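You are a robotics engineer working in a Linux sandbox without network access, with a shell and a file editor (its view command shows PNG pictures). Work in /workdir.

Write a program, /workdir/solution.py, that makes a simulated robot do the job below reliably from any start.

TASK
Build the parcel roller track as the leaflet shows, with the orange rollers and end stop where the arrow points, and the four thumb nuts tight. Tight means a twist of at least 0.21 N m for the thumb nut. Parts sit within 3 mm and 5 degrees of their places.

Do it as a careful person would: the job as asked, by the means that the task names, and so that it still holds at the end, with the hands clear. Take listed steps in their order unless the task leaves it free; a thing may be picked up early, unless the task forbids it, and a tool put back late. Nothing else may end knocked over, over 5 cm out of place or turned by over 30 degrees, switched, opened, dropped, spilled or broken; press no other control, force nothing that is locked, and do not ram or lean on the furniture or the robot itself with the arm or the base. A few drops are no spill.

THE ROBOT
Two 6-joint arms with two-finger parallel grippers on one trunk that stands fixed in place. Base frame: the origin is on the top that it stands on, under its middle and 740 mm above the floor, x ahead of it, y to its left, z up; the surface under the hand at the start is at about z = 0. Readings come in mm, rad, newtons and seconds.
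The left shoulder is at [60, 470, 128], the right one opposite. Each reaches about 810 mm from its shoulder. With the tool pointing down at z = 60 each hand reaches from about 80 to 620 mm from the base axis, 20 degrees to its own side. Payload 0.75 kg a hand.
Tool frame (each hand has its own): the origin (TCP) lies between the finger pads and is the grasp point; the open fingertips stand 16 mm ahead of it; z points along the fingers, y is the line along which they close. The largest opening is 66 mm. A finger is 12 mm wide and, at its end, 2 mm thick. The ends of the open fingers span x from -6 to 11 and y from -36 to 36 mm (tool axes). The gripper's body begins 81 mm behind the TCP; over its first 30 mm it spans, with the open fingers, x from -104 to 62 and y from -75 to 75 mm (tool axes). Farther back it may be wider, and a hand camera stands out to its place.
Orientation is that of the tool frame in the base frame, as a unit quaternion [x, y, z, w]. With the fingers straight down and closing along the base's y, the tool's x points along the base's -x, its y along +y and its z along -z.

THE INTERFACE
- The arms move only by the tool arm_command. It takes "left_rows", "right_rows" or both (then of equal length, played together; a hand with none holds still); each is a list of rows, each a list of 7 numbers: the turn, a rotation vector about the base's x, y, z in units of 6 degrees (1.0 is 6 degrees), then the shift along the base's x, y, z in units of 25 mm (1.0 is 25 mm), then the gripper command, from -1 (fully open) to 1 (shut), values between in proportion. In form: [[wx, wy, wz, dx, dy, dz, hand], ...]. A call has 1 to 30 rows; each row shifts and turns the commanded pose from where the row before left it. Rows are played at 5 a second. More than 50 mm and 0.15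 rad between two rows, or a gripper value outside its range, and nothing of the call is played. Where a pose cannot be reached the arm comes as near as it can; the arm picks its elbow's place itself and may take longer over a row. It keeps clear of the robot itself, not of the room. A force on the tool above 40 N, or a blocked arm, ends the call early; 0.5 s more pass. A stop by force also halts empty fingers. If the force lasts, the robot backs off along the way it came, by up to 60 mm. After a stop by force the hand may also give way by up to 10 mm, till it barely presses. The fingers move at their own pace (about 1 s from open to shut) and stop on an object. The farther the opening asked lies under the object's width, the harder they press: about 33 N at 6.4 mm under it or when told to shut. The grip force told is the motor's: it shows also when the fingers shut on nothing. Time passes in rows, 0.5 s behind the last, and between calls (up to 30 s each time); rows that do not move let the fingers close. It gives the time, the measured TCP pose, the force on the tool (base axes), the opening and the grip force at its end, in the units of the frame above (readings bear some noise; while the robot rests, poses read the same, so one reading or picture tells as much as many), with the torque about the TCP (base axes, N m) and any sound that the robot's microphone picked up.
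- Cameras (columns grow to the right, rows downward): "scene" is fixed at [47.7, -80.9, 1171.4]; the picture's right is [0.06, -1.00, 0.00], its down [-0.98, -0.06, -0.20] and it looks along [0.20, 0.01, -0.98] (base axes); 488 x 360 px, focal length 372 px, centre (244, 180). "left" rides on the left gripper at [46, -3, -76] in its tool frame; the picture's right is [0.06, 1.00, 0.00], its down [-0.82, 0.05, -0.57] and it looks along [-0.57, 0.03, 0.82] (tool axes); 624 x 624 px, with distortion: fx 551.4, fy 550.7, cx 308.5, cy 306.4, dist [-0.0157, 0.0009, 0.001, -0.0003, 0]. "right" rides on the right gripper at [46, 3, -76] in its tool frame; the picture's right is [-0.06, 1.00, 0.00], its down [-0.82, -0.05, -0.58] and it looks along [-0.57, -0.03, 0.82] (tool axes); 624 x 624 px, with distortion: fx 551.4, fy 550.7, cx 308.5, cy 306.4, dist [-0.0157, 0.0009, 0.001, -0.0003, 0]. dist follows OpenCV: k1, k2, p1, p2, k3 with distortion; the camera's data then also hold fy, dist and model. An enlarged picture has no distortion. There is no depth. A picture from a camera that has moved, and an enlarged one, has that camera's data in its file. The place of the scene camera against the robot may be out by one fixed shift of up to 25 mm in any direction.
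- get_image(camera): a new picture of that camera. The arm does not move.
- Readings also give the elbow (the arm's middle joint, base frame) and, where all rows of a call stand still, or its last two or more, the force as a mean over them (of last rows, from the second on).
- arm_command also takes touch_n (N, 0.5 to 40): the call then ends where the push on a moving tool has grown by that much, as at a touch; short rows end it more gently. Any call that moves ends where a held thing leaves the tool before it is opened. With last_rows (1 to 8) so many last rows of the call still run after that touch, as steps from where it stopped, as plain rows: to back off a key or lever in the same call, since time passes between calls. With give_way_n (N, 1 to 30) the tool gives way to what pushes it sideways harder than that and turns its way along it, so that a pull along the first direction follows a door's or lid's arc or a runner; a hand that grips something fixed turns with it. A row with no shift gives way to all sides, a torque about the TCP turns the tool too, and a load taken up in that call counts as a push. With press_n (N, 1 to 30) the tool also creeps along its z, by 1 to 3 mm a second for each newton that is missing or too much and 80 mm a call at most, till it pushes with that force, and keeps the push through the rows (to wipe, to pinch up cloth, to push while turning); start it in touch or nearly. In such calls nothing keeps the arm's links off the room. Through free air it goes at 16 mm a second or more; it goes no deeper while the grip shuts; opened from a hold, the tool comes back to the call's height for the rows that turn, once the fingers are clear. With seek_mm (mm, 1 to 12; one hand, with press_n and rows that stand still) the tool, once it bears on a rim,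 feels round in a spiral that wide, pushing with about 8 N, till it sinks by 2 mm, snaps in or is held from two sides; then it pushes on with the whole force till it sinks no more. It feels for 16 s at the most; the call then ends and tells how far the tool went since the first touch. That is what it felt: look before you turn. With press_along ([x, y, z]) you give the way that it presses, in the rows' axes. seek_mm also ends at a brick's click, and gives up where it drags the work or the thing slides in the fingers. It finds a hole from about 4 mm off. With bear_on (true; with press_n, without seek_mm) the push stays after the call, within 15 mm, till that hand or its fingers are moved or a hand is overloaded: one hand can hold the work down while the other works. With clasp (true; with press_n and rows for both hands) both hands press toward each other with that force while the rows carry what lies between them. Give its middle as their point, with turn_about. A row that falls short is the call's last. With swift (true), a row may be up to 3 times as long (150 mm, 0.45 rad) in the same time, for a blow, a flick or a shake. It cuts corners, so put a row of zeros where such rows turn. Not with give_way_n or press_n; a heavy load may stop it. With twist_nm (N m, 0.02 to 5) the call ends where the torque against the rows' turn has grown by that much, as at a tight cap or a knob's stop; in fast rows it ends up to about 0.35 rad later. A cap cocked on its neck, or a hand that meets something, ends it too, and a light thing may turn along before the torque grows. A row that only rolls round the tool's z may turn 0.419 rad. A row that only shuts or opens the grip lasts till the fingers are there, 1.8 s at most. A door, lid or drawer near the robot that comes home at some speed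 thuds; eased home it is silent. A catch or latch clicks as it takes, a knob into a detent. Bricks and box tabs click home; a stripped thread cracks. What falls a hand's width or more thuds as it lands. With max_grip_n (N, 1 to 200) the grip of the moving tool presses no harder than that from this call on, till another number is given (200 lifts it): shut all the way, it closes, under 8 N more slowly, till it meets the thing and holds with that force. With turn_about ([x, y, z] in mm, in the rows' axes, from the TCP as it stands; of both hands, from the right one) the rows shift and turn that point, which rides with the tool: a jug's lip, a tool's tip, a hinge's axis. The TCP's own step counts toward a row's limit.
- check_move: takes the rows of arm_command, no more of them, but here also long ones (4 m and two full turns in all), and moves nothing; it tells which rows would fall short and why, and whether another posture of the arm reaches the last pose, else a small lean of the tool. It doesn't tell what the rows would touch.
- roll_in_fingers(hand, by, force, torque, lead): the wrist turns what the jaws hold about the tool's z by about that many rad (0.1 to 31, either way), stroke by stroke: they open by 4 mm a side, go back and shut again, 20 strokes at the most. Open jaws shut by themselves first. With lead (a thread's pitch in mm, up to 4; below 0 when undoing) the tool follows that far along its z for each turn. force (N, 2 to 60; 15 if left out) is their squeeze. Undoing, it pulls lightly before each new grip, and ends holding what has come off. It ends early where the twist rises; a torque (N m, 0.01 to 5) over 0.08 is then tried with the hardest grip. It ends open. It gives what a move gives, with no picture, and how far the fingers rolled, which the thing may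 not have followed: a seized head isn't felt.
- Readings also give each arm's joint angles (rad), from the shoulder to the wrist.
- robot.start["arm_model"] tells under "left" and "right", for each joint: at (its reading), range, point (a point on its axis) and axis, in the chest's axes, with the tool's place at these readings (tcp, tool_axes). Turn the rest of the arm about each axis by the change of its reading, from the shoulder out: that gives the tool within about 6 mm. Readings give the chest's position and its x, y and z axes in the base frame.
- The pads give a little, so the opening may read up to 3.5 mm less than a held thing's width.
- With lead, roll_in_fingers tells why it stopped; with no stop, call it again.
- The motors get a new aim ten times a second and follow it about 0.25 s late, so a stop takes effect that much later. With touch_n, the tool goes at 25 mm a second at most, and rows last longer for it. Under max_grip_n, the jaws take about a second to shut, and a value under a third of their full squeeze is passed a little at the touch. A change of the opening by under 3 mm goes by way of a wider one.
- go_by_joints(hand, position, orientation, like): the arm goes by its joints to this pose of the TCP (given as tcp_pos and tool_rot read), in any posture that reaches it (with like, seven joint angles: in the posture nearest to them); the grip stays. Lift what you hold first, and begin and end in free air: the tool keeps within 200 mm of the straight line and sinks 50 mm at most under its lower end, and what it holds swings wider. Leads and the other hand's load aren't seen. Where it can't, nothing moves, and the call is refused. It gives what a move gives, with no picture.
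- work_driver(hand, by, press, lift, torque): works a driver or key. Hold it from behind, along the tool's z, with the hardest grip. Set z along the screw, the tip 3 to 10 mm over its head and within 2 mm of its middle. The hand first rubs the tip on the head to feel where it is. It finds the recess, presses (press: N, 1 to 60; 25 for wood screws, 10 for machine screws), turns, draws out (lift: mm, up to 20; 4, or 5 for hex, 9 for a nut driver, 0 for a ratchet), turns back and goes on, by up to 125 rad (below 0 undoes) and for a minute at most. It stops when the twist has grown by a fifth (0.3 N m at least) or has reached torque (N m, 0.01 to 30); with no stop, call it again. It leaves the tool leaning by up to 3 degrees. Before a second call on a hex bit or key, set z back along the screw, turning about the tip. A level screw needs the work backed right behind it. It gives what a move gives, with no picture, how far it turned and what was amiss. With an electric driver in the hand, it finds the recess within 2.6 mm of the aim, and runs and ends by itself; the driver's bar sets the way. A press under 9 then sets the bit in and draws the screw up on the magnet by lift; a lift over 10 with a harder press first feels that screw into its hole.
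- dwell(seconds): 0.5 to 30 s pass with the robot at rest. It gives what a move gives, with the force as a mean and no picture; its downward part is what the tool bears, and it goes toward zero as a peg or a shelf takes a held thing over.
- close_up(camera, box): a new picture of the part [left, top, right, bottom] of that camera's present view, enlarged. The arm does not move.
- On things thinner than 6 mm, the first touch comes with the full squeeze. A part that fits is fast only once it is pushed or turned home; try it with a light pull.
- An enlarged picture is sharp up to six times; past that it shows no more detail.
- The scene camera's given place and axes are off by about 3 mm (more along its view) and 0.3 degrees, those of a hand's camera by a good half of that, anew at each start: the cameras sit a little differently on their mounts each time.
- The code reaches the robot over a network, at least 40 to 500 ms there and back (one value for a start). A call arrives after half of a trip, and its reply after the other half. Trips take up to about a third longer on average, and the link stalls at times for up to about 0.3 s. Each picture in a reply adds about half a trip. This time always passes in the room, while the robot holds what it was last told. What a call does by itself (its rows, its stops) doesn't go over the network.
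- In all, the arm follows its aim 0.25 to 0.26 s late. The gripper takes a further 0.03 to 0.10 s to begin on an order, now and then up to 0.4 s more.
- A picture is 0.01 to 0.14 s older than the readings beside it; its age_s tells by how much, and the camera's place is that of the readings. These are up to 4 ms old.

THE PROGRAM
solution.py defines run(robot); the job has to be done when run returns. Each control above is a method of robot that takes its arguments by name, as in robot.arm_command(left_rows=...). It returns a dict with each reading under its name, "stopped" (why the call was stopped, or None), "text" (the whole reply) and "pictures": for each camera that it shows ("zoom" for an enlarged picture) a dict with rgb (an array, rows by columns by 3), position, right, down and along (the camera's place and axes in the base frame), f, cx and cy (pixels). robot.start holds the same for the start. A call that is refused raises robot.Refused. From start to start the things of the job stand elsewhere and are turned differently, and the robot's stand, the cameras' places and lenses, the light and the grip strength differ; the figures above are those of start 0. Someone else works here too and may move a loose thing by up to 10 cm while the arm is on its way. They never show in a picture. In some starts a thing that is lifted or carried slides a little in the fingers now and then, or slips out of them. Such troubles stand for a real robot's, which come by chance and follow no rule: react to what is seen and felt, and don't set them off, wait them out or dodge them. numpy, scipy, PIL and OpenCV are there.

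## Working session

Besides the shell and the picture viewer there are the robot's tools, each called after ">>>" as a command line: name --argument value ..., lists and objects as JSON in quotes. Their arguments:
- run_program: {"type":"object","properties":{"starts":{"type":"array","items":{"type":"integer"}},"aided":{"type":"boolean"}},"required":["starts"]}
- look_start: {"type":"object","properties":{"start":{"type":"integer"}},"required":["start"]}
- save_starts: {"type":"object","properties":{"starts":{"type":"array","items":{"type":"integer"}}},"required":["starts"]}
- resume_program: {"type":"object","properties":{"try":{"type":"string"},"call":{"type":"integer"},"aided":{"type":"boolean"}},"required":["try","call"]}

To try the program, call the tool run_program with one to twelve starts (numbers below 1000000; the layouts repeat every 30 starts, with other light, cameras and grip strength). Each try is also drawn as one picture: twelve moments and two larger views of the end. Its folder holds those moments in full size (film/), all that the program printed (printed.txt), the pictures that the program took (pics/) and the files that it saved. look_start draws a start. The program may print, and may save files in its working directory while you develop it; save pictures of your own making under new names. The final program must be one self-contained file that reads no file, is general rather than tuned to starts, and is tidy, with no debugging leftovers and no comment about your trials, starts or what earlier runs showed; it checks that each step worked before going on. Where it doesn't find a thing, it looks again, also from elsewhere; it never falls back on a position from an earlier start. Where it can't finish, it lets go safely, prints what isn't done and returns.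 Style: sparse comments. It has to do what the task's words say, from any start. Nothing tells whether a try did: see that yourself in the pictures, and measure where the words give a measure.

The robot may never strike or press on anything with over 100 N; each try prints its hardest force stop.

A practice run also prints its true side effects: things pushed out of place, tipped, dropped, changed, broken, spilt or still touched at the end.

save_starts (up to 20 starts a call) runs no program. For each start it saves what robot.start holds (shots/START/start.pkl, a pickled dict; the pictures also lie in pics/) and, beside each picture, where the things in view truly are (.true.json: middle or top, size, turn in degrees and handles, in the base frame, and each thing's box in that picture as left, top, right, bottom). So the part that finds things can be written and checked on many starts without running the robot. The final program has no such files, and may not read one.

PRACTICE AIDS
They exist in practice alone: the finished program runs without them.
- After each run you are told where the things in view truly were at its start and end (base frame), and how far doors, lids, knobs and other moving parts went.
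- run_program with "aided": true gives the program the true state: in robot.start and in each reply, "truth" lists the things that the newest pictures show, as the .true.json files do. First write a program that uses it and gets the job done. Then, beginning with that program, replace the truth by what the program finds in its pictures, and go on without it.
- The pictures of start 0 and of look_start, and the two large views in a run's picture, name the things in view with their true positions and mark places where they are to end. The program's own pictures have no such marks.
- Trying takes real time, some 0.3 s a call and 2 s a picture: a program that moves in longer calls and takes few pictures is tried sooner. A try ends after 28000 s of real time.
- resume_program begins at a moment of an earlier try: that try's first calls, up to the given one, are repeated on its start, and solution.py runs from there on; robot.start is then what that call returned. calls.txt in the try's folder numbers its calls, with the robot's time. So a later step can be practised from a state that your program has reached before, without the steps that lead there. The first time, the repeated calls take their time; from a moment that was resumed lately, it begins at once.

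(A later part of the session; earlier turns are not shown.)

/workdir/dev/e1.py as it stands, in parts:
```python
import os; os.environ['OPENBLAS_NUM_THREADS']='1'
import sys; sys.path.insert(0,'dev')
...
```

View /workdir/view/a.png

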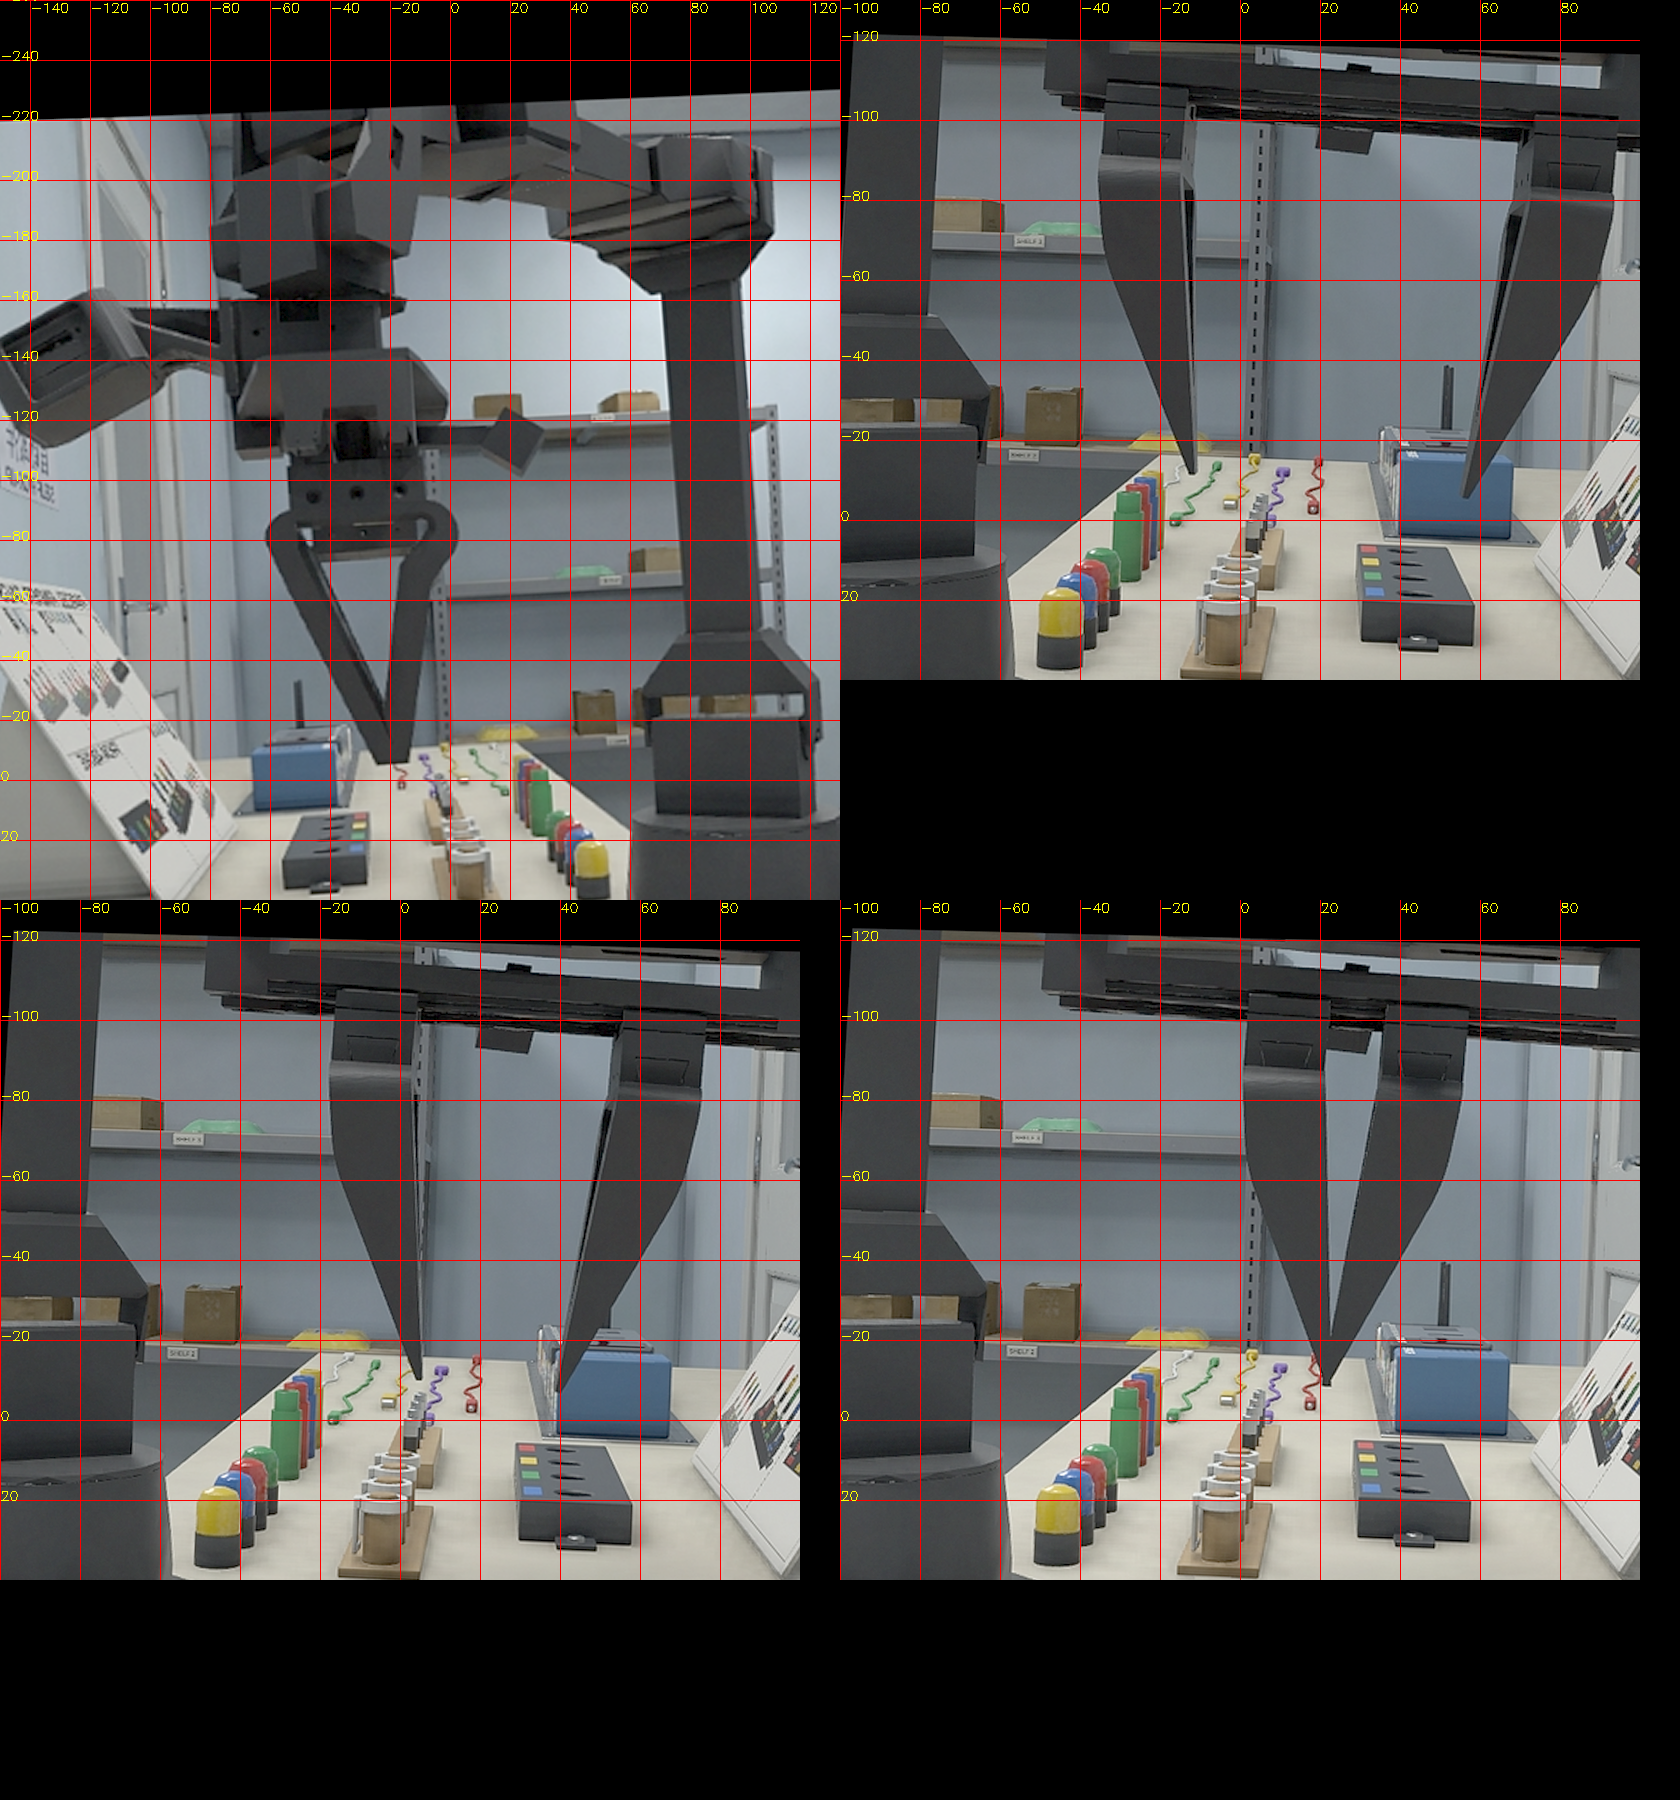

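```bash
mkdir -p /workdir/src; cd /workdir; cat > src/a_base.py <<'E'
"""Builds the parcel roller track. Lengths are in mm, angles in rad."""
import os

os.environ.setdefault('OPENBLAS_NUM_THREADS', '1')

import cv2
import numpy as np
from scipy.spatial.transform import Rotation

cv2.setNumThreads(1)
PI = np.pi
DEG = PI / 180


# ---------------------------------------------------------------- poses

def pose(p=(0, 0, 0), R=None):
    T = np.eye(4)
    T[:3, 3] = p
    if R is not None:
        T[:3, :3] = R
    return T


def turn(axis, angle):
    """Rotation about x, y or z, or a stack of them."""
    i, j = {'x': (1, 2), 'y': (2, 0), 'z': (0, 1)}[axis]
    T = np.tile(np.eye(4), np.shape(angle) + (1, 1))
    T[..., i, i] = T[..., j, j] = np.cos(angle)
    T[..., j, i] = np.sin(angle)
    T[..., i, j] = -np.sin(angle)
    return T


def shift(x=0., y=0., z=0.):
    return pose((x, y, z))


def flat(x, y, z, yaw):
    return shift(x, y, z) @ turn('z', yaw)


def inv(T):
    return np.linalg.inv(T)


def exp6(x):
    return pose(x[:3], cv2.Rodrigues(np.array(x[3:], float))[0])


def log6(T):
    return np.r_[T[:3, 3], Rotation.from_matrix(T[:3, :3]).as_rotvec()]


def apply(T, X):
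    return np.asarray(X, float) @ np.swapaxes(T[..., :3, :3], -1, -2) + (T[:3, 3] if T.ndim == 2 else T[..., None, :3, 3])


def adjoint(T):
    """Maps a small motion in the frame T to the same motion about the base's origin."""
    R, A = T[:3, :3], np.zeros((6, 6))
    A[:3, :3] = A[3:, 3:] = R
    A[:3, 3:] = np.cross(T[:3, 3], R.T).T
    return A


def norm(v):
    return np.linalg.norm(v, axis=-1)


def unit(v):
    return v / np.maximum(norm(v), 1e-12)[..., None]


def wrap(a):
    return (a + PI) % (2 * PI) - PI


def yaw_of(T):
    return np.arctan2(T[1, 0], T[0, 0])


def between(A, B, t):
    """Poses on the straight way from A to B."""
    d = log6(inv(A) @ B)
    return np.array([A @ exp6(d * k) for k in t])


DOWN = turn('y', PI)
E
cat > dev/k0.py <<'E'
exec(open('/workdir/src/a_base.py').read())
import pickle,time
IDX=[0,1,3,4,5,6]
class Arm:
    def __init__(s,name,start):
        s.name=name; s.side=1 if name=='left' else -1
        m=start['arm_model'][name]; pt=np.array(m['point']); s.shoulder=pt[1]+np.round(start['chest position'])
        s.L=(norm(pt[3]-pt[1]),norm(pt[5]-pt[3]),norm(m['tcp']-pt[5]))
        s.sign=np.array([m['axis'][0][2],1,1,m['axis'][0][2],1,m['axis'][0][2]])
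        s.bend=np.arccos(unit(pt[3]-pt[1])@unit(pt[5]-pt[3])); s.bend=m['at'][3]-s.bend
        s.read(start); s.cmd=s.tool.copy(); s.grip=-1.
    def read(s,r):
        s.tool=pose(r[s.name+'_tcp_pos'],Rotation.from_quat(r[s.name+'_tool_rot']).as_matrix()); s.q=np.array(r[s.name+'_joint angles'])[IDX]*s.sign; s.a=s.ik(s.tool)
    def fk(s,a):
        a=np.asarray(a).T
        return pose(s.shoulder)@turn('z',a[0])@turn('y',a[1]+s.bend)@shift(z=s.L[0])@turn('y',a[2]-s.bend)@shift(z=s.L[1])@turn('z',a[3])@turn('y',a[4])@turn('z',a[5])@shift(z=s.L[2])
    def ik(s,T):
        U,F,H=s.L; w=T[...,:3,3]-H*T[...,:3,2]-s.shoulder; a1=np.arctan2(w[...,1],w[...,0])
        with np.errstate(invalid='ignore'): g=np.arccos(((w*w).sum(-1)-U*U-F*F)/(2*U*F))
        b=np.arctan2(norm(w[...,:2]),w[...,2])-np.arctan2(F*np.sin(g),U+F*np.cos(g))
        M=turn('y',-b-g)@turn('z',-a1)@T
        return np.stack([a1,b-s.bend,g+s.bend,np.arctan2(M[...,1,2],M[...,0,2]),np.arccos(M[...,2,2]),np.arctan2(M[...,2,1],-M[...,2,0])],-1)
class X:
    def __init__(s,robot):
        s.r=robot; s.last=robot.start; s.A={h:Arm(h,robot.start) for h in('left','right')}; s.log=[]
    def send(s,P,**kw):
        rows={}
        for h,U in P.items():
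            A=s.A[h]; rows[h]=[]
            for T in A.fk(np.array(U)):
                rows[h].append([*Rotation.from_matrix(T[:3,:3]@A.cmd[:3,:3].T).as_rotvec()/(6*DEG),*(T[:3,3]-A.cmd[:3,3])/25,A.grip]); A.cmd=T
        for i in range(0,len(U),30):
            s.last=s.r.arm_command(**{h+'_rows':[[float(v) for v in r] for r in R[i:i+30]] for h,R in rows.items()},**kw)
            if s.last['stopped']: print('STOP',s.last['stopped'])
        s.note()
    def note(s):
        for A in s.A.values(): A.read(s.last)
        s.log.append(dict(t=s.last['time'],**{h:dict(u=A.ik(A.cmd),a=A.a,q=A.q,f=s.last[h+'_force'],m=s.last[h+'_moment']) for h,A in s.A.items()}))
    def go(s,**G):
        n=1; S={h:s.A[h].ik(s.A[h].cmd) for h in G}
        for h,a in G.items():
            T=s.A[h].fk(np.linspace(S[h],a,21)); n=max(n,int(np.ceil(max(norm(np.diff(T[:,:3,3],axis=0)).max()*20/42,max(norm(log6(inv(x)@y)[3:]) for x,y in zip(T,T[1:]))*20/.135))))
        s.send({h:np.linspace(S[h],a,n+1)[1:] for h,a in G.items()})
    def pic(s,cam,box=None,tag=''):
        r=s.r.get_image(camera=cam) if box is None else s.r.close_up(camera=cam,box=[int(b) for b in box])
        p=r['pictures'][cam if box is None else 'zoom']
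        s.pics.append(dict(tag=tag,cam=cam,box=box,pic=p,read={k:v for k,v in s.last.items() if k not in('pictures','text')},truth=r.get('truth')))
        return p
    pics=[]
    def save(s): pickle.dump(dict(log=s.pics,moves=s.log,start=dict(s.r.start)),open('log.pkl','wb'))
if __name__=='__main__':
    S=pickle.load(open('shots/3/start.pkl','rb'))
    for h in('left','right'):
        A=Arm(h,S); print(A.L,A.bend,A.shoulder,A.a-A.q,log6(inv(A.tool)@A.fk(A.a)))
E
python3 dev/k0.py
cat > solution.py <<'E'
import sys; sys.path.insert(0,'/workdir/dev')
from k0 import *
def run(robot):
    x=X(robot); rng=np.random.default_rng(int(robot.start['left_tcp_pos'][0]*10))
    bed=np.array([t for t in robot.start['truth'] if t['name']=='track bed'][0]['centre'])
    park={h:A.ik(pose(A.shoulder*[1,1,0])@turn('z',A.side*90*DEG)@shift(230,0,270)@DOWN) for h,A in x.A.items()}
    x.go(**park); p=x.pic('scene')
    C=np.array([[a,b,0] for a in(50,650) for b in(-500,620)])-p['position']; z=C@p['along']
    u=np.clip(p['cx']+p['f']*(C@p['right'])/z,0,488); v=np.clip(p['cy']+p['f']*(C@p['down'])/z,0,360)
    nx=int(np.ceil((u.max()-u.min())/160)); ny=int(np.ceil((v.max()-v.min())/118))
    for a in np.linspace(u.min(),u.max()-163,nx):
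        for b in np.linspace(v.min(),v.max()-120,ny): x.pic('scene',[a,b,a+163,b+120],'tile')
    for h,A in x.A.items():
        s=A.side
        for (tx,ty,az,pitch,roll,dist) in((0,0,-70,0,0,400),(0,40,-20,-15,12,300),(0,0,-130,-10,-12,300),(150,100,-20,10,0,380),(60,260,20,-15,-10,330),(20,380,100,-15,10,330)):
            for dd in range(0,200,20):
                T=flat(bed[0]+tx,bed[1]+s*(ty+dd),0,s*az*DEG)@turn('y',pitch*DEG)@turn('x',s*roll*DEG)@DOWN@shift(.57*dist-46,0,76-.82*dist)
                a=A.ik(T)
                if np.isfinite(a).all() and a[2]>.6 and a[2]<2.8 and .35<a[4]<2.15 and abs(a[5])<3 and T[0,3]>90: break
            else: print('skip',h,az); continue
            x.go(**{h:a}); x.pic(h)
        a0=A.ik(shift(rng.uniform(200,420),s*rng.uniform(20,400),130)@DOWN); x.go(**{h:a0}); x.log[-1]['mark']=h
        for k in list(range(1,7))+list(range(5,-7,-1))+list(range(-5,7))+[0,-1,-2,-3,-4]:
            x.send({h:[a0+k*np.array([.002,.004,.004,.002,.002,.002])]})
        for k in range(3): x.last=robot.dwell(seconds=2); x.note()
        x.go(**{h:park[h]})
    x.save()
E
```

```text
(np.float64(305.8835399298236), np.float64(300.0247323138545), np.float64(199.72265770312592)) 0.19580768364892154 [ 60. 470. 128.] [ 1.27201084e-03  4.30288698e-05  5.03816960e-05 -5.63114000e-04
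 -2.01154684e-03 -6.30429514e-04] [-1.70530257e-13 -1.13686838e-13  5.68434189e-14 -4.98259315e-18
  1.91707886e-17 -5.94152352e-17]
(np.float64(305.88720143216193), np.float64(300.00949984958805), np.float64(199.7219567298498)) 0.19603081984127924 [  60. -470.  128.] [ 0.00030054 -0.00057519  0.00059302 -0.0010222  -0.00042752  0.00164692] [ 5.68434189e-14  0.00000000e+00 -5.68434189e-14  2.12379400e-19
  1.00698563e-16 -1.06187058e-18]
```

>>> run_program --starts '[0,1,3,6,13,19,23,26,28,11]' --aided true

```text
start 0: the program ran to its end; ended at 123 s after 108 calls; force stops 0; side effects: none; picture: runs/009_start0/film.png
truly, at the start (base frame, mm): track bed middle [218.0, 5.0, 39.0], turned 80.0 degrees; notched rail middle [306.0, 244.0, 15.0], turned 179.0 degrees; guide bar middle [355.0, 298.0, 8.0], turned 4.0 degrees; spacer middle [356.0, 67.0, 6.0], turned -172.0 degrees; notched rail middle [329.0, -208.0, 15.0], turned -7.0 degrees; guide bar middle [381.0, -270.0, 8.0], turned 0.0 degrees; spacer middle [486.0, -307.0, 6.0], turned -76.0 degrees; end stop middle [464.0, 29.0, 12.0], turned 14.0 degrees; steel roller middle [257.0, 400.0, 24.0], turned 0.0 degrees; steel roller middle [257.0, -380.0, 24.0], turned 0.0 degrees; steel roller middle [369.0, 400.0, 24.0], turned 0.0 degrees; steel roller middle [371.0, -380.0, 24.0], turned 0.0 degrees; steel roller middle [425.0, 400.0, 24.0], turned 0.0 degrees; brake roller middle [315.0, 400.0, 24.0], turned 0.0 degrees; brake roller middle [313.0, -380.0, 24.0], turned 0.0 degrees; thumb nut middle [493.0, 162.0, 8.0], turned -48.0 degrees
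truly, at the end (base frame, mm): track bed middle [218.0, 5.0, 39.0], turned 80.0 degrees; notched rail middle [306.0, 244.0, 15.0], turned 179.0 degrees; guide bar middle [355.0, 298.0, 8.0], turned 4.0 degrees; notched rail middle [329.0, -208.0, 15.0], turned -7.0 degrees; guide bar middle [381.0, -270.0, 8.0], turned 0.0 degrees; spacer middle [486.0, -307.0, 6.0], turned -76.0 degrees; end stop middle [464.0, 29.0, 12.0], turned 14.0 degrees; steel roller middle [257.0, 400.0, 24.0], turned 0.0 degrees; steel roller middle [257.0, -380.0, 24.0], turned 0.0 degrees; steel roller middle [369.0, 400.0, 24.0], turned 0.0 degrees; steel roller middle [371.0, -380.0, 24.0], turned 0.0 degrees; steel roller middle [425.0, 400.0, 24.0], turned 0.0 degrees; brake roller middle [315.0, 400.0, 24.0], turned 0.0 degrees; brake roller middle [313.0, -380.0, 24.0], turned 0.0 degrees; thumb nut middle [493.0, 162.0, 8.0], turned -48.0 degrees; thumb nut middle [397.0, 158.0, 8.0], turned -150.0 degrees
skip left -20
skip right -20

start 1: the program ran to its end; ended at 147 s after 108 calls; force stops 0; side effects: none; picture: runs/009_start1/film.png
truly, at the start (base frame, mm): track bed middle [204.0, 79.0, 39.0], turned -96.0 degrees; notched rail middle [320.0, 287.0, 15.0], turned 2.0 degrees; guide bar middle [474.0, 500.0, 8.0], turned 83.0 degrees; spacer middle [386.0, 140.0, 6.0], turned 113.0 degrees; notched rail middle [322.0, -174.0, 15.0], turned -1.0 degrees; guide bar middle [248.0, -228.0, 8.0], turned 4.0 degrees; spacer middle [408.0, -77.0, 6.0], turned -4.0 degrees; end stop middle [432.0, 83.0, 12.0], turned 0.0 degrees; steel roller middle [207.0, 450.0, 24.0], turned 0.0 degrees; steel roller middle [207.0, -330.0, 24.0], turned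 0.0 degrees; steel roller middle [319.0, 450.0, 24.0], turned 0.0 degrees; steel roller middle [321.0, -330.0, 24.0], turned 0.0 degrees; steel roller middle [375.0, 450.0, 24.0], turned 0.0 degrees; brake roller middle [265.0, 450.0, 24.0], turned 0.0 degrees; brake roller middle [263.0, -330.0, 24.0], turned 0.0 degrees; thumb nut middle [358.0, 49.0, 8.0], turned -74.0 degrees
truly, at the end (base frame, mm): track bed middle [204.0, 79.0, 39.0], turned -96.0 degrees; notched rail middle [320.0, 287.0, 15.0], turned 2.0 degrees; guide bar middle [474.0, 500.0, 8.0], turned 83.0 degrees; spacer middle [386.0, 140.0, 6.0], turned 113.0 degrees; notched rail middle [322.0, -174.0, 15.0], turned -1.0 degrees; guide bar middle [248.0, -228.0, 8.0], turned 4.0 degrees; spacer middle [408.0, -77.0, 6.0], turned -4.0 degrees; end stop middle [432.0, 83.0, 12.0], turned 0.0 degrees; steel roller middle [207.0, 450.0, 24.0], turned 0.0 degrees; steel roller middle [207.0, -330.0, 24.0], turned 0.0 degrees; steel roller middle [319.0, 450.0, 24.0], turned 0.0 degrees; steel roller middle [321.0, -330.0, 24.0], turned 0.0 degrees; steel roller middle [375.0, 450.0, 24.0], turned 0.0 degrees; brake roller middle [265.0, 450.0, 24.0], turned 0.0 degrees; brake roller middle [263.0, -330.0, 24.0], turned 0.0 degrees; thumb nut middle [358.0, 49.0, 8.0], turned -74.0 degrees
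skip left -20
skip left 20
skip right -20
skip right 20

start 3: the program ran to its end; ended at 163 s after 111 calls; force stops 0; side effects: none; picture: runs/009_start3/film.png
truly, at the start (base frame, mm): track bed middle [224.0, 5.0, 39.0], turned 96.0 degrees; notched rail middle [381.0, 254.0, 15.0], turned -1.0 degrees; guide bar middle [354.0, 305.0, 8.0], turned -2.0 degrees; spacer middle [427.0, -114.0, 6.0], turned 64.0 degrees; notched rail middle [347.0, -227.0, 15.0], turned 2.0 degrees; guide bar middle [328.0, -278.0, 8.0], turned 5.0 degrees; spacer middle [397.0, 40.0, 6.0], turned 45.0 degrees; end stop middle [487.0, -15.0, 12.0], turned -6.0 degrees; steel roller middle [257.0, 400.0, 24.0], turned 0.0 degrees; steel roller middle [257.0, -380.0, 24.0], turned 0.0 degrees; steel roller middle [369.0, 400.0, 24.0], turned 0.0 degrees; steel roller middle [371.0, -380.0, 24.0], turned 0.0 degrees; steel roller middle [425.0, 400.0, 24.0], turned 0.0 degrees; brake roller middle [315.0, 400.0, 24.0], turned 0.0 degrees; brake roller middle [313.0, -380.0, 24.0], turned 0.0 degrees; thumb nut middle [541.0, 384.0, 8.0], turned 8.0 degrees
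truly, at the end (base frame, mm): track bed middle [224.0, 5.0, 39.0], turned 96.0 degrees; notched rail middle [381.0, 254.0, 15.0], turned -1.0 degrees; guide bar middle [354.0, 305.0, 8.0], turned -2.0 degrees; spacer middle [427.0, -114.0, 6.0], turned 64.0 degrees; notched rail middle [347.0, -227.0, 15.0], turned 2.0 degrees; guide bar middle [328.0, -278.0, 8.0], turned 5.0 degrees; spacer middle [397.0, 40.0, 6.0], turned 45.0 degrees; end stop middle [487.0, -15.0, 12.0], turned -6.0 degrees; steel roller middle [257.0, 400.0, 24.0], turned 0.0 degrees; steel roller middle [257.0, -380.0, 24.0], turned 0.0 degrees; steel roller middle [369.0, 400.0, 24.0], turned 0.0 degrees; steel roller middle [371.0, -380.0, 24.0], turned 0.0 degrees; steel roller middle [425.0, 400.0, 24.0], turned 0.0 degrees; brake roller middle [315.0, 400.0, 24.0], turned 0.0 degrees; brake roller middle [313.0, -380.0, 24.0], turned 0.0 degrees; thumb nut middle [541.0, 384.0, 8.0], turned 8.0 degrees
skip left -20
skip right -20

start 6: the program ran to its end; ended at 147 s after 113 calls; force stops 0; side effects: none; picture: runs/009_start6/film.png
truly, at the start (base frame, mm): track bed middle [293.0, 2.0, 39.0], turned -88.0 degrees; notched rail middle [275.0, 224.0, 15.0], turned 4.0 degrees; guide bar middle [400.0, 302.0, 8.0], turned -2.0 degrees; notched rail middle [343.0, -232.0, 15.0], turned -1.0 degrees; guide bar middle [437.0, -281.0, 8.0], turned -1.0 degrees; end stop middle [491.0, 7.0, 12.0], turned -5.0 degrees; steel roller middle [257.0, 400.0, 24.0], turned 0.0 degrees; steel roller middle [257.0, -380.0, 24.0], turned 0.0 degrees; steel roller middle [369.0, 400.0, 24.0], turned 0.0 degrees; steel roller middle [371.0, -380.0, 24.0], turned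 0.0 degrees; steel roller middle [425.0, 400.0, 24.0], turned 0.0 degrees; brake roller middle [315.0, 400.0, 24.0], turned 0.0 degrees; brake roller middle [313.0, -380.0, 24.0], turned 0.0 degrees; thumb nut middle [612.0, 328.0, 8.0], turned -19.0 degrees; thumb nut middle [484.0, 171.0, 8.0], turned -142.0 degrees; thumb nut middle [422.0, -162.0, 8.0], turned 17.0 degrees
truly, at the end (base frame, mm): track bed middle [293.0, 2.0, 39.0], turned -88.0 degrees; notched rail middle [275.0, 224.0, 15.0], turned 4.0 degrees; guide bar middle [400.0, 302.0, 8.0], turned -2.0 degrees; notched rail middle [343.0, -232.0, 15.0], turned -1.0 degrees; guide bar middle [437.0, -281.0, 8.0], turned -1.0 degrees; end stop middle [491.0, 7.0, 12.0], turned -5.0 degrees; steel roller middle [257.0, 400.0, 24.0], turned 0.0 degrees; steel roller middle [257.0, -380.0, 24.0], turned 0.0 degrees; steel roller middle [369.0, 400.0, 24.0], turned 0.0 degrees; steel roller middle [371.0, -380.0, 24.0], turned 0.0 degrees; steel roller middle [425.0, 400.0, 24.0], turned 0.0 degrees; brake roller middle [315.0, 400.0, 24.0], turned 0.0 degrees; brake roller middle [313.0, -380.0, 24.0], turned 0.0 degrees; thumb nut middle [612.0, 328.0, 8.0], turned -19.0 degrees; thumb nut middle [484.0, 171.0, 8.0], turned -142.0 degrees; thumb nut middle [422.0, -162.0, 8.0], turned 17.0 degrees

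start 13: the program ran to its end; ended at 152 s after 117 calls; force stops 0; side effects: none; picture: runs/009_start13/film.png
truly, at the start (base frame, mm): track bed middle [296.0, 33.0, 39.0], turned -88.0 degrees; notched rail middle [387.0, 251.0, 15.0], turned 2.0 degrees; guide bar middle [325.0, 299.0, 8.0], turned 1.0 degrees; spacer middle [419.0, 195.0, 6.0], turned -123.0 degrees; notched rail middle [313.0, -206.0, 15.0], turned -11.0 degrees; guide bar middle [356.0, -277.0, 8.0], turned -1.0 degrees; spacer middle [135.0, 4.0, 6.0], turned -111.0 degrees; end stop middle [489.0, 2.0, 12.0], turned -5.0 degrees; steel roller middle [257.0, 400.0, 24.0], turned 0.0 degrees; steel roller middle [257.0, -380.0, 24.0], turned 0.0 degrees; steel roller middle [369.0, 400.0, 24.0], turned 0.0 degrees; steel roller middle [371.0, -380.0, 24.0], turned 0.0 degrees; steel roller middle [425.0, 400.0, 24.0], turned 0.0 degrees; brake roller middle [315.0, 400.0, 24.0], turned 0.0 degrees; brake roller middle [313.0, -380.0, 24.0], turned 0.0 degrees; thumb nut middle [537.0, 328.0, 8.0], turned 88.0 degrees
truly, at the end (base frame, mm): track bed middle [296.0, 33.0, 39.0], turned -88.0 degrees; notched rail middle [387.0, 251.0, 15.0], turned 2.0 degrees; guide bar middle [325.0, 299.0, 8.0], turned 1.0 degrees; spacer middle [419.0, 195.0, 6.0], turned -123.0 degrees; notched rail middle [313.0, -206.0, 15.0], turned -11.0 degrees; guide bar middle [356.0, -277.0, 8.0], turned -1.0 degrees; spacer middle [135.0, 4.0, 6.0], turned -111.0 degrees; end stop middle [489.0, 2.0, 12.0], turned -5.0 degrees; steel roller middle [257.0, 400.0, 24.0], turned 0.0 degrees; steel roller middle [257.0, -380.0, 24.0], turned 0.0 degrees; steel roller middle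 [369.0, 400.0, 24.0], turned 0.0 degrees; steel roller middle [371.0, -380.0, 24.0], turned 0.0 degrees; steel roller middle [425.0, 400.0, 24.0], turned 0.0 degrees; brake roller middle [315.0, 400.0, 24.0], turned 0.0 degrees; brake roller middle [313.0, -380.0, 24.0], turned 0.0 degrees; thumb nut middle [537.0, 328.0, 8.0], turned 88.0 degrees

start 19: the program ran to its end; ended at 169 s after 113 calls; force stops 0; side effects: none; picture: runs/009_start19/film.png
truly, at the start (base frame, mm): track bed middle [288.0, 132.0, 39.0], turned -85.0 degrees; notched rail middle [364.0, 354.0, 15.0], turned -1.0 degrees; guide bar middle [401.0, 397.0, 8.0], turned 2.0 degrees; notched rail middle [233.0, -109.0, 15.0], turned 173.0 degrees; guide bar middle [381.0, -170.0, 8.0], turned 0.0 degrees; spacer middle [417.0, 72.0, 6.0], turned 49.0 degrees; end stop middle [482.0, 139.0, 12.0], turned -7.0 degrees; steel roller middle [257.0, 500.0, 24.0], turned 0.0 degrees; steel roller middle [257.0, -280.0, 24.0], turned 0.0 degrees; steel roller middle [369.0, 500.0, 24.0], turned 0.0 degrees; steel roller middle [371.0, -280.0, 24.0], turned 0.0 degrees; steel roller middle [425.0, 500.0, 24.0], turned 0.0 degrees; brake roller middle [315.0, 500.0, 24.0], turned 0.0 degrees; brake roller middle [313.0, -280.0, 24.0], turned 0.0 degrees; thumb nut middle [418.0, 142.0, 8.0], turned -139.0 degrees; thumb nut middle [408.0, 20.0, 8.0], turned 84.0 degrees
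truly, at the end (base frame, mm): track bed middle [288.0, 132.0, 39.0], turned -85.0 degrees; notched rail middle [364.0, 354.0, 15.0], turned -1.0 degrees; guide bar middle [401.0, 397.0, 8.0], turned 2.0 degrees; notched rail middle [233.0, -109.0, 15.0], turned 173.0 degrees; guide bar middle [381.0, -170.0, 8.0], turned 0.0 degrees; spacer middle [417.0, 72.0, 6.0], turned 49.0 degrees; end stop middle [482.0, 139.0, 12.0], turned -7.0 degrees; steel roller middle [257.0, 500.0, 24.0], turned 0.0 degrees; steel roller middle [257.0, -280.0, 24.0], turned 0.0 degrees; steel roller middle [369.0, 500.0, 24.0], turned 0.0 degrees; steel roller middle [371.0, -280.0, 24.0], turned 0.0 degrees; steel roller middle [425.0, 500.0, 24.0], turned 0.0 degrees; brake roller middle [315.0, 500.0, 24.0], turned 0.0 degrees; brake roller middle [313.0, -280.0, 24.0], turned 0.0 degrees; thumb nut middle [418.0, 142.0, 8.0], turned -139.0 degrees; thumb nut middle [408.0, 20.0, 8.0], turned 84.0 degrees

start 23: the program ran to its end; ended at 129 s after 109 calls; force stops 0; side effects: none; picture: runs/009_start23/film.png
truly, at the start (base frame, mm): track bed middle [191.0, 41.0, 39.0], turned -94.0 degrees; notched rail middle [380.0, 256.0, 15.0], turned 0.0 degrees; guide bar middle [427.0, 296.0, 8.0], turned 2.0 degrees; spacer middle [357.0, -108.0, 6.0], turned 82.0 degrees; notched rail middle [218.0, -203.0, 15.0], turned 1.0 degrees; guide bar middle [452.0, -267.0, 8.0], turned -6.0 degrees; spacer middle [389.0, 30.0, 6.0], turned 97.0 degrees; end stop middle [441.0, 58.0, 12.0], turned -174.0 degrees; steel roller middle [257.0, 400.0, 24.0], turned 0.0 degrees; steel roller middle [257.0, -380.0, 24.0], turned 0.0 degrees; steel roller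 middle [369.0, 400.0, 24.0], turned 0.0 degrees; steel roller middle [371.0, -380.0, 24.0], turned 0.0 degrees; steel roller middle [425.0, 400.0, 24.0], turned 0.0 degrees; brake roller middle [315.0, 400.0, 24.0], turned 0.0 degrees; brake roller middle [313.0, -380.0, 24.0], turned 0.0 degrees; thumb nut middle [433.0, 205.0, 8.0], turned -81.0 degrees
truly, at the end (base frame, mm): track bed middle [191.0, 41.0, 39.0], turned -94.0 degrees; notched rail middle [380.0, 256.0, 15.0], turned 0.0 degrees; guide bar middle [427.0, 296.0, 8.0], turned 2.0 degrees; spacer middle [357.0, -108.0, 6.0], turned 82.0 degrees; notched rail middle [218.0, -203.0, 15.0], turned 1.0 degrees; guide bar middle [452.0, -267.0, 8.0], turned -6.0 degrees; spacer middle [389.0, 30.0, 6.0], turned 97.0 degrees; end stop middle [441.0, 58.0, 12.0], turned -174.0 degrees; steel roller middle [257.0, 400.0, 24.0], turned 0.0 degrees; steel roller middle [257.0, -380.0, 24.0], turned 0.0 degrees; steel roller middle [369.0, 400.0, 24.0], turned 0.0 degrees; steel roller middle [371.0, -380.0, 24.0], turned 0.0 degrees; steel roller middle [425.0, 400.0, 24.0], turned 0.0 degrees; brake roller middle [315.0, 400.0, 24.0], turned 0.0 degrees; brake roller middle [313.0, -380.0, 24.0], turned 0.0 degrees; thumb nut middle [433.0, 205.0, 8.0], turned -81.0 degrees
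skip left -20
skip left 20
skip right -20
skip right 20

start 26: the program ran to its end; ended at 165 s after 116 calls; force stops 0; side effects: none; picture: runs/009_start26/film.png
truly, at the start (base frame, mm): track bed middle [264.0, 43.0, 39.0], turned -92.0 degrees; notched rail middle [132.0, 66.0, 15.0], turned -87.0 degrees; guide bar middle [361.0, 320.0, 8.0], turned 1.0 degrees; spacer middle [257.0, 271.0, 6.0], turned -114.0 degrees; notched rail middle [295.0, -155.0, 15.0], turned 2.0 degrees; guide bar middle [414.0, -222.0, 8.0], turned -2.0 degrees; spacer middle [476.0, -296.0, 6.0], turned -83.0 degrees; end stop middle [439.0, 104.0, 12.0], turned -7.0 degrees; steel roller middle [207.0, 450.0, 24.0], turned 0.0 degrees; steel roller middle [207.0, -330.0, 24.0], turned 0.0 degrees; steel roller middle [319.0, 450.0, 24.0], turned 0.0 degrees; steel roller middle [321.0, -330.0, 24.0], turned 0.0 degrees; steel roller middle [375.0, 450.0, 24.0], turned 0.0 degrees; brake roller middle [265.0, 450.0, 24.0], turned 0.0 degrees; brake roller middle [263.0, -330.0, 24.0], turned 0.0 degrees; thumb nut middle [387.0, 114.0, 8.0], turned -178.0 degrees
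truly, at the end (base frame, mm): track bed middle [264.0, 43.0, 39.0], turned -92.0 degrees; notched rail middle [132.0, 66.0, 15.0], turned -87.0 degrees; guide bar middle [361.0, 320.0, 8.0], turned 1.0 degrees; spacer middle [257.0, 271.0, 6.0], turned -114.0 degrees; notched rail middle [295.0, -155.0, 15.0], turned 2.0 degrees; guide bar middle [414.0, -222.0, 8.0], turned -2.0 degrees; spacer middle [476.0, -296.0, 6.0], turned -83.0 degrees; end stop middle [439.0, 104.0, 12.0], turned -7.0 degrees; steel roller middle [207.0, 450.0, 24.0], turned 0.0 degrees; steel roller middle [207.0, -330.0, 24.0], turned 0.0 degrees; steel roller middle [319.0, 450.0, 24.0], turned 0.0 degrees; steel roller middle [321.0, -330.0, 24.0], turned 0.0 degrees; steel roller middle [375.0, 450.0, 24.0], turned 0.0 degrees; brake roller middle [265.0, 450.0, 24.0], turned 0.0 degrees; brake roller middle [263.0, -330.0, 24.0], turned 0.0 degrees; thumb nut middle [387.0, 114.0, 8.0], turned -178.0 degrees

start 28: the program ran to its end; ended at 135 s after 108 calls; force stops 0; side effects: none; picture: runs/009_start28/film.png
truly, at the start (base frame, mm): track bed middle [186.0, -28.0, 39.0], turned 88.0 degrees; notched rail middle [346.0, 242.0, 15.0], turned -8.0 degrees; guide bar middle [312.0, 175.0, 8.0], turned -5.0 degrees; spacer middle [309.0, 8.0, 6.0], turned 8.0 degrees; notched rail middle [354.0, -220.0, 15.0], turned -2.0 degrees; guide bar middle [453.0, -284.0, 8.0], turned -2.0 degrees; spacer middle [341.0, -114.0, 6.0], turned -11.0 degrees; end stop middle [490.0, -6.0, 12.0], turned 10.0 degrees; steel roller middle [257.0, 400.0, 24.0], turned 0.0 degrees; steel roller middle [257.0, -380.0, 24.0], turned 0.0 degrees; steel roller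 middle [369.0, 400.0, 24.0], turned 0.0 degrees; steel roller middle [371.0, -380.0, 24.0], turned 0.0 degrees; steel roller middle [425.0, 400.0, 24.0], turned 0.0 degrees; brake roller middle [315.0, 400.0, 24.0], turned 0.0 degrees; brake roller middle [313.0, -380.0, 24.0], turned 0.0 degrees; thumb nut middle [556.0, 314.0, 8.0], turned 92.0 degrees
truly, at the end (base frame, mm): track bed middle [186.0, -28.0, 39.0], turned 88.0 degrees; notched rail middle [346.0, 242.0, 15.0], turned -8.0 degrees; guide bar middle [312.0, 175.0, 8.0], turned -5.0 degrees; spacer middle [309.0, 8.0, 6.0], turned 8.0 degrees; notched rail middle [354.0, -220.0, 15.0], turned -2.0 degrees; guide bar middle [453.0, -284.0, 8.0], turned -2.0 degrees; spacer middle [341.0, -114.0, 6.0], turned -11.0 degrees; end stop middle [490.0, -6.0, 12.0], turned 10.0 degrees; steel roller middle [257.0, 400.0, 24.0], turned 0.0 degrees; steel roller middle [257.0, -380.0, 24.0], turned 0.0 degrees; steel roller middle [369.0, 400.0, 24.0], turned 0.0 degrees; steel roller middle [371.0, -380.0, 24.0], turned 0.0 degrees; steel roller middle [425.0, 400.0, 24.0], turned 0.0 degrees; brake roller middle [315.0, 400.0, 24.0], turned 0.0 degrees; brake roller middle [313.0, -380.0, 24.0], turned 0.0 degrees; thumb nut middle [556.0, 314.0, 8.0], turned 92.0 degrees
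skip left -20
skip left 20
skip right -20
skip right 20

start 11: the program ran to its end; ended at 137 s after 116 calls; force stops 0; side effects: none; picture: runs/009_start11/film.png
truly, at the start (base frame, mm): track bed middle [295.0, -4.0, 39.0], turned -86.0 degrees; notched rail middle [377.0, 253.0, 15.0], turned 0.0 degrees; guide bar middle [368.0, 292.0, 8.0], turned 0.0 degrees; spacer middle [441.0, 156.0, 6.0], turned 119.0 degrees; notched rail middle [381.0, -215.0, 15.0], turned 0.0 degrees; guide bar middle [245.0, -262.0, 8.0], turned 175.0 degrees; spacer middle [132.0, -40.0, 6.0], turned 118.0 degrees; end stop middle [488.0, -36.0, 12.0], turned 5.0 degrees; steel roller middle [257.0, 400.0, 24.0], turned 0.0 degrees; steel roller middle [369.0, 400.0, 24.0], turned 0.0 degrees; steel roller middle [371.0, -380.0, 24.0], turned 0.0 degrees; steel roller middle [425.0, 400.0, 24.0], turned 0.0 degrees; brake roller middle [315.0, 400.0, 24.0], turned 0.0 degrees; thumb nut middle [373.0, 203.0, 8.0], turned -5.0 degrees; thumb nut middle [411.0, 62.0, 8.0], turned 90.0 degrees; thumb nut middle [427.0, -150.0, 8.0], turned 85.0 degrees
truly, at the end (base frame, mm): track bed middle [295.0, -4.0, 39.0], turned -86.0 degrees; notched rail middle [377.0, 253.0, 15.0], turned 0.0 degrees; guide bar middle [368.0, 292.0, 8.0], turned 0.0 degrees; spacer middle [441.0, 156.0, 6.0], turned 119.0 degrees; notched rail middle [381.0, -215.0, 15.0], turned 0.0 degrees; guide bar middle [245.0, -262.0, 8.0], turned 175.0 degrees; spacer middle [132.0, -40.0, 6.0], turned 118.0 degrees; end stop middle [488.0, -36.0, 12.0], turned 5.0 degrees; steel roller middle [257.0, 400.0, 24.0], turned 0.0 degrees; steel roller middle [257.0, -380.0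, 24.0], turned 0.0 degrees; steel roller middle [369.0, 400.0, 24.0], turned 0.0 degrees; steel roller middle [371.0, -380.0, 24.0], turned 0.0 degrees; steel roller middle [425.0, 400.0, 24.0], turned 0.0 degrees; brake roller middle [315.0, 400.0, 24.0], turned 0.0 degrees; brake roller middle [313.0, -380.0, 24.0], turned 0.0 degrees; thumb nut middle [373.0, 203.0, 8.0], turned -5.0 degrees
```

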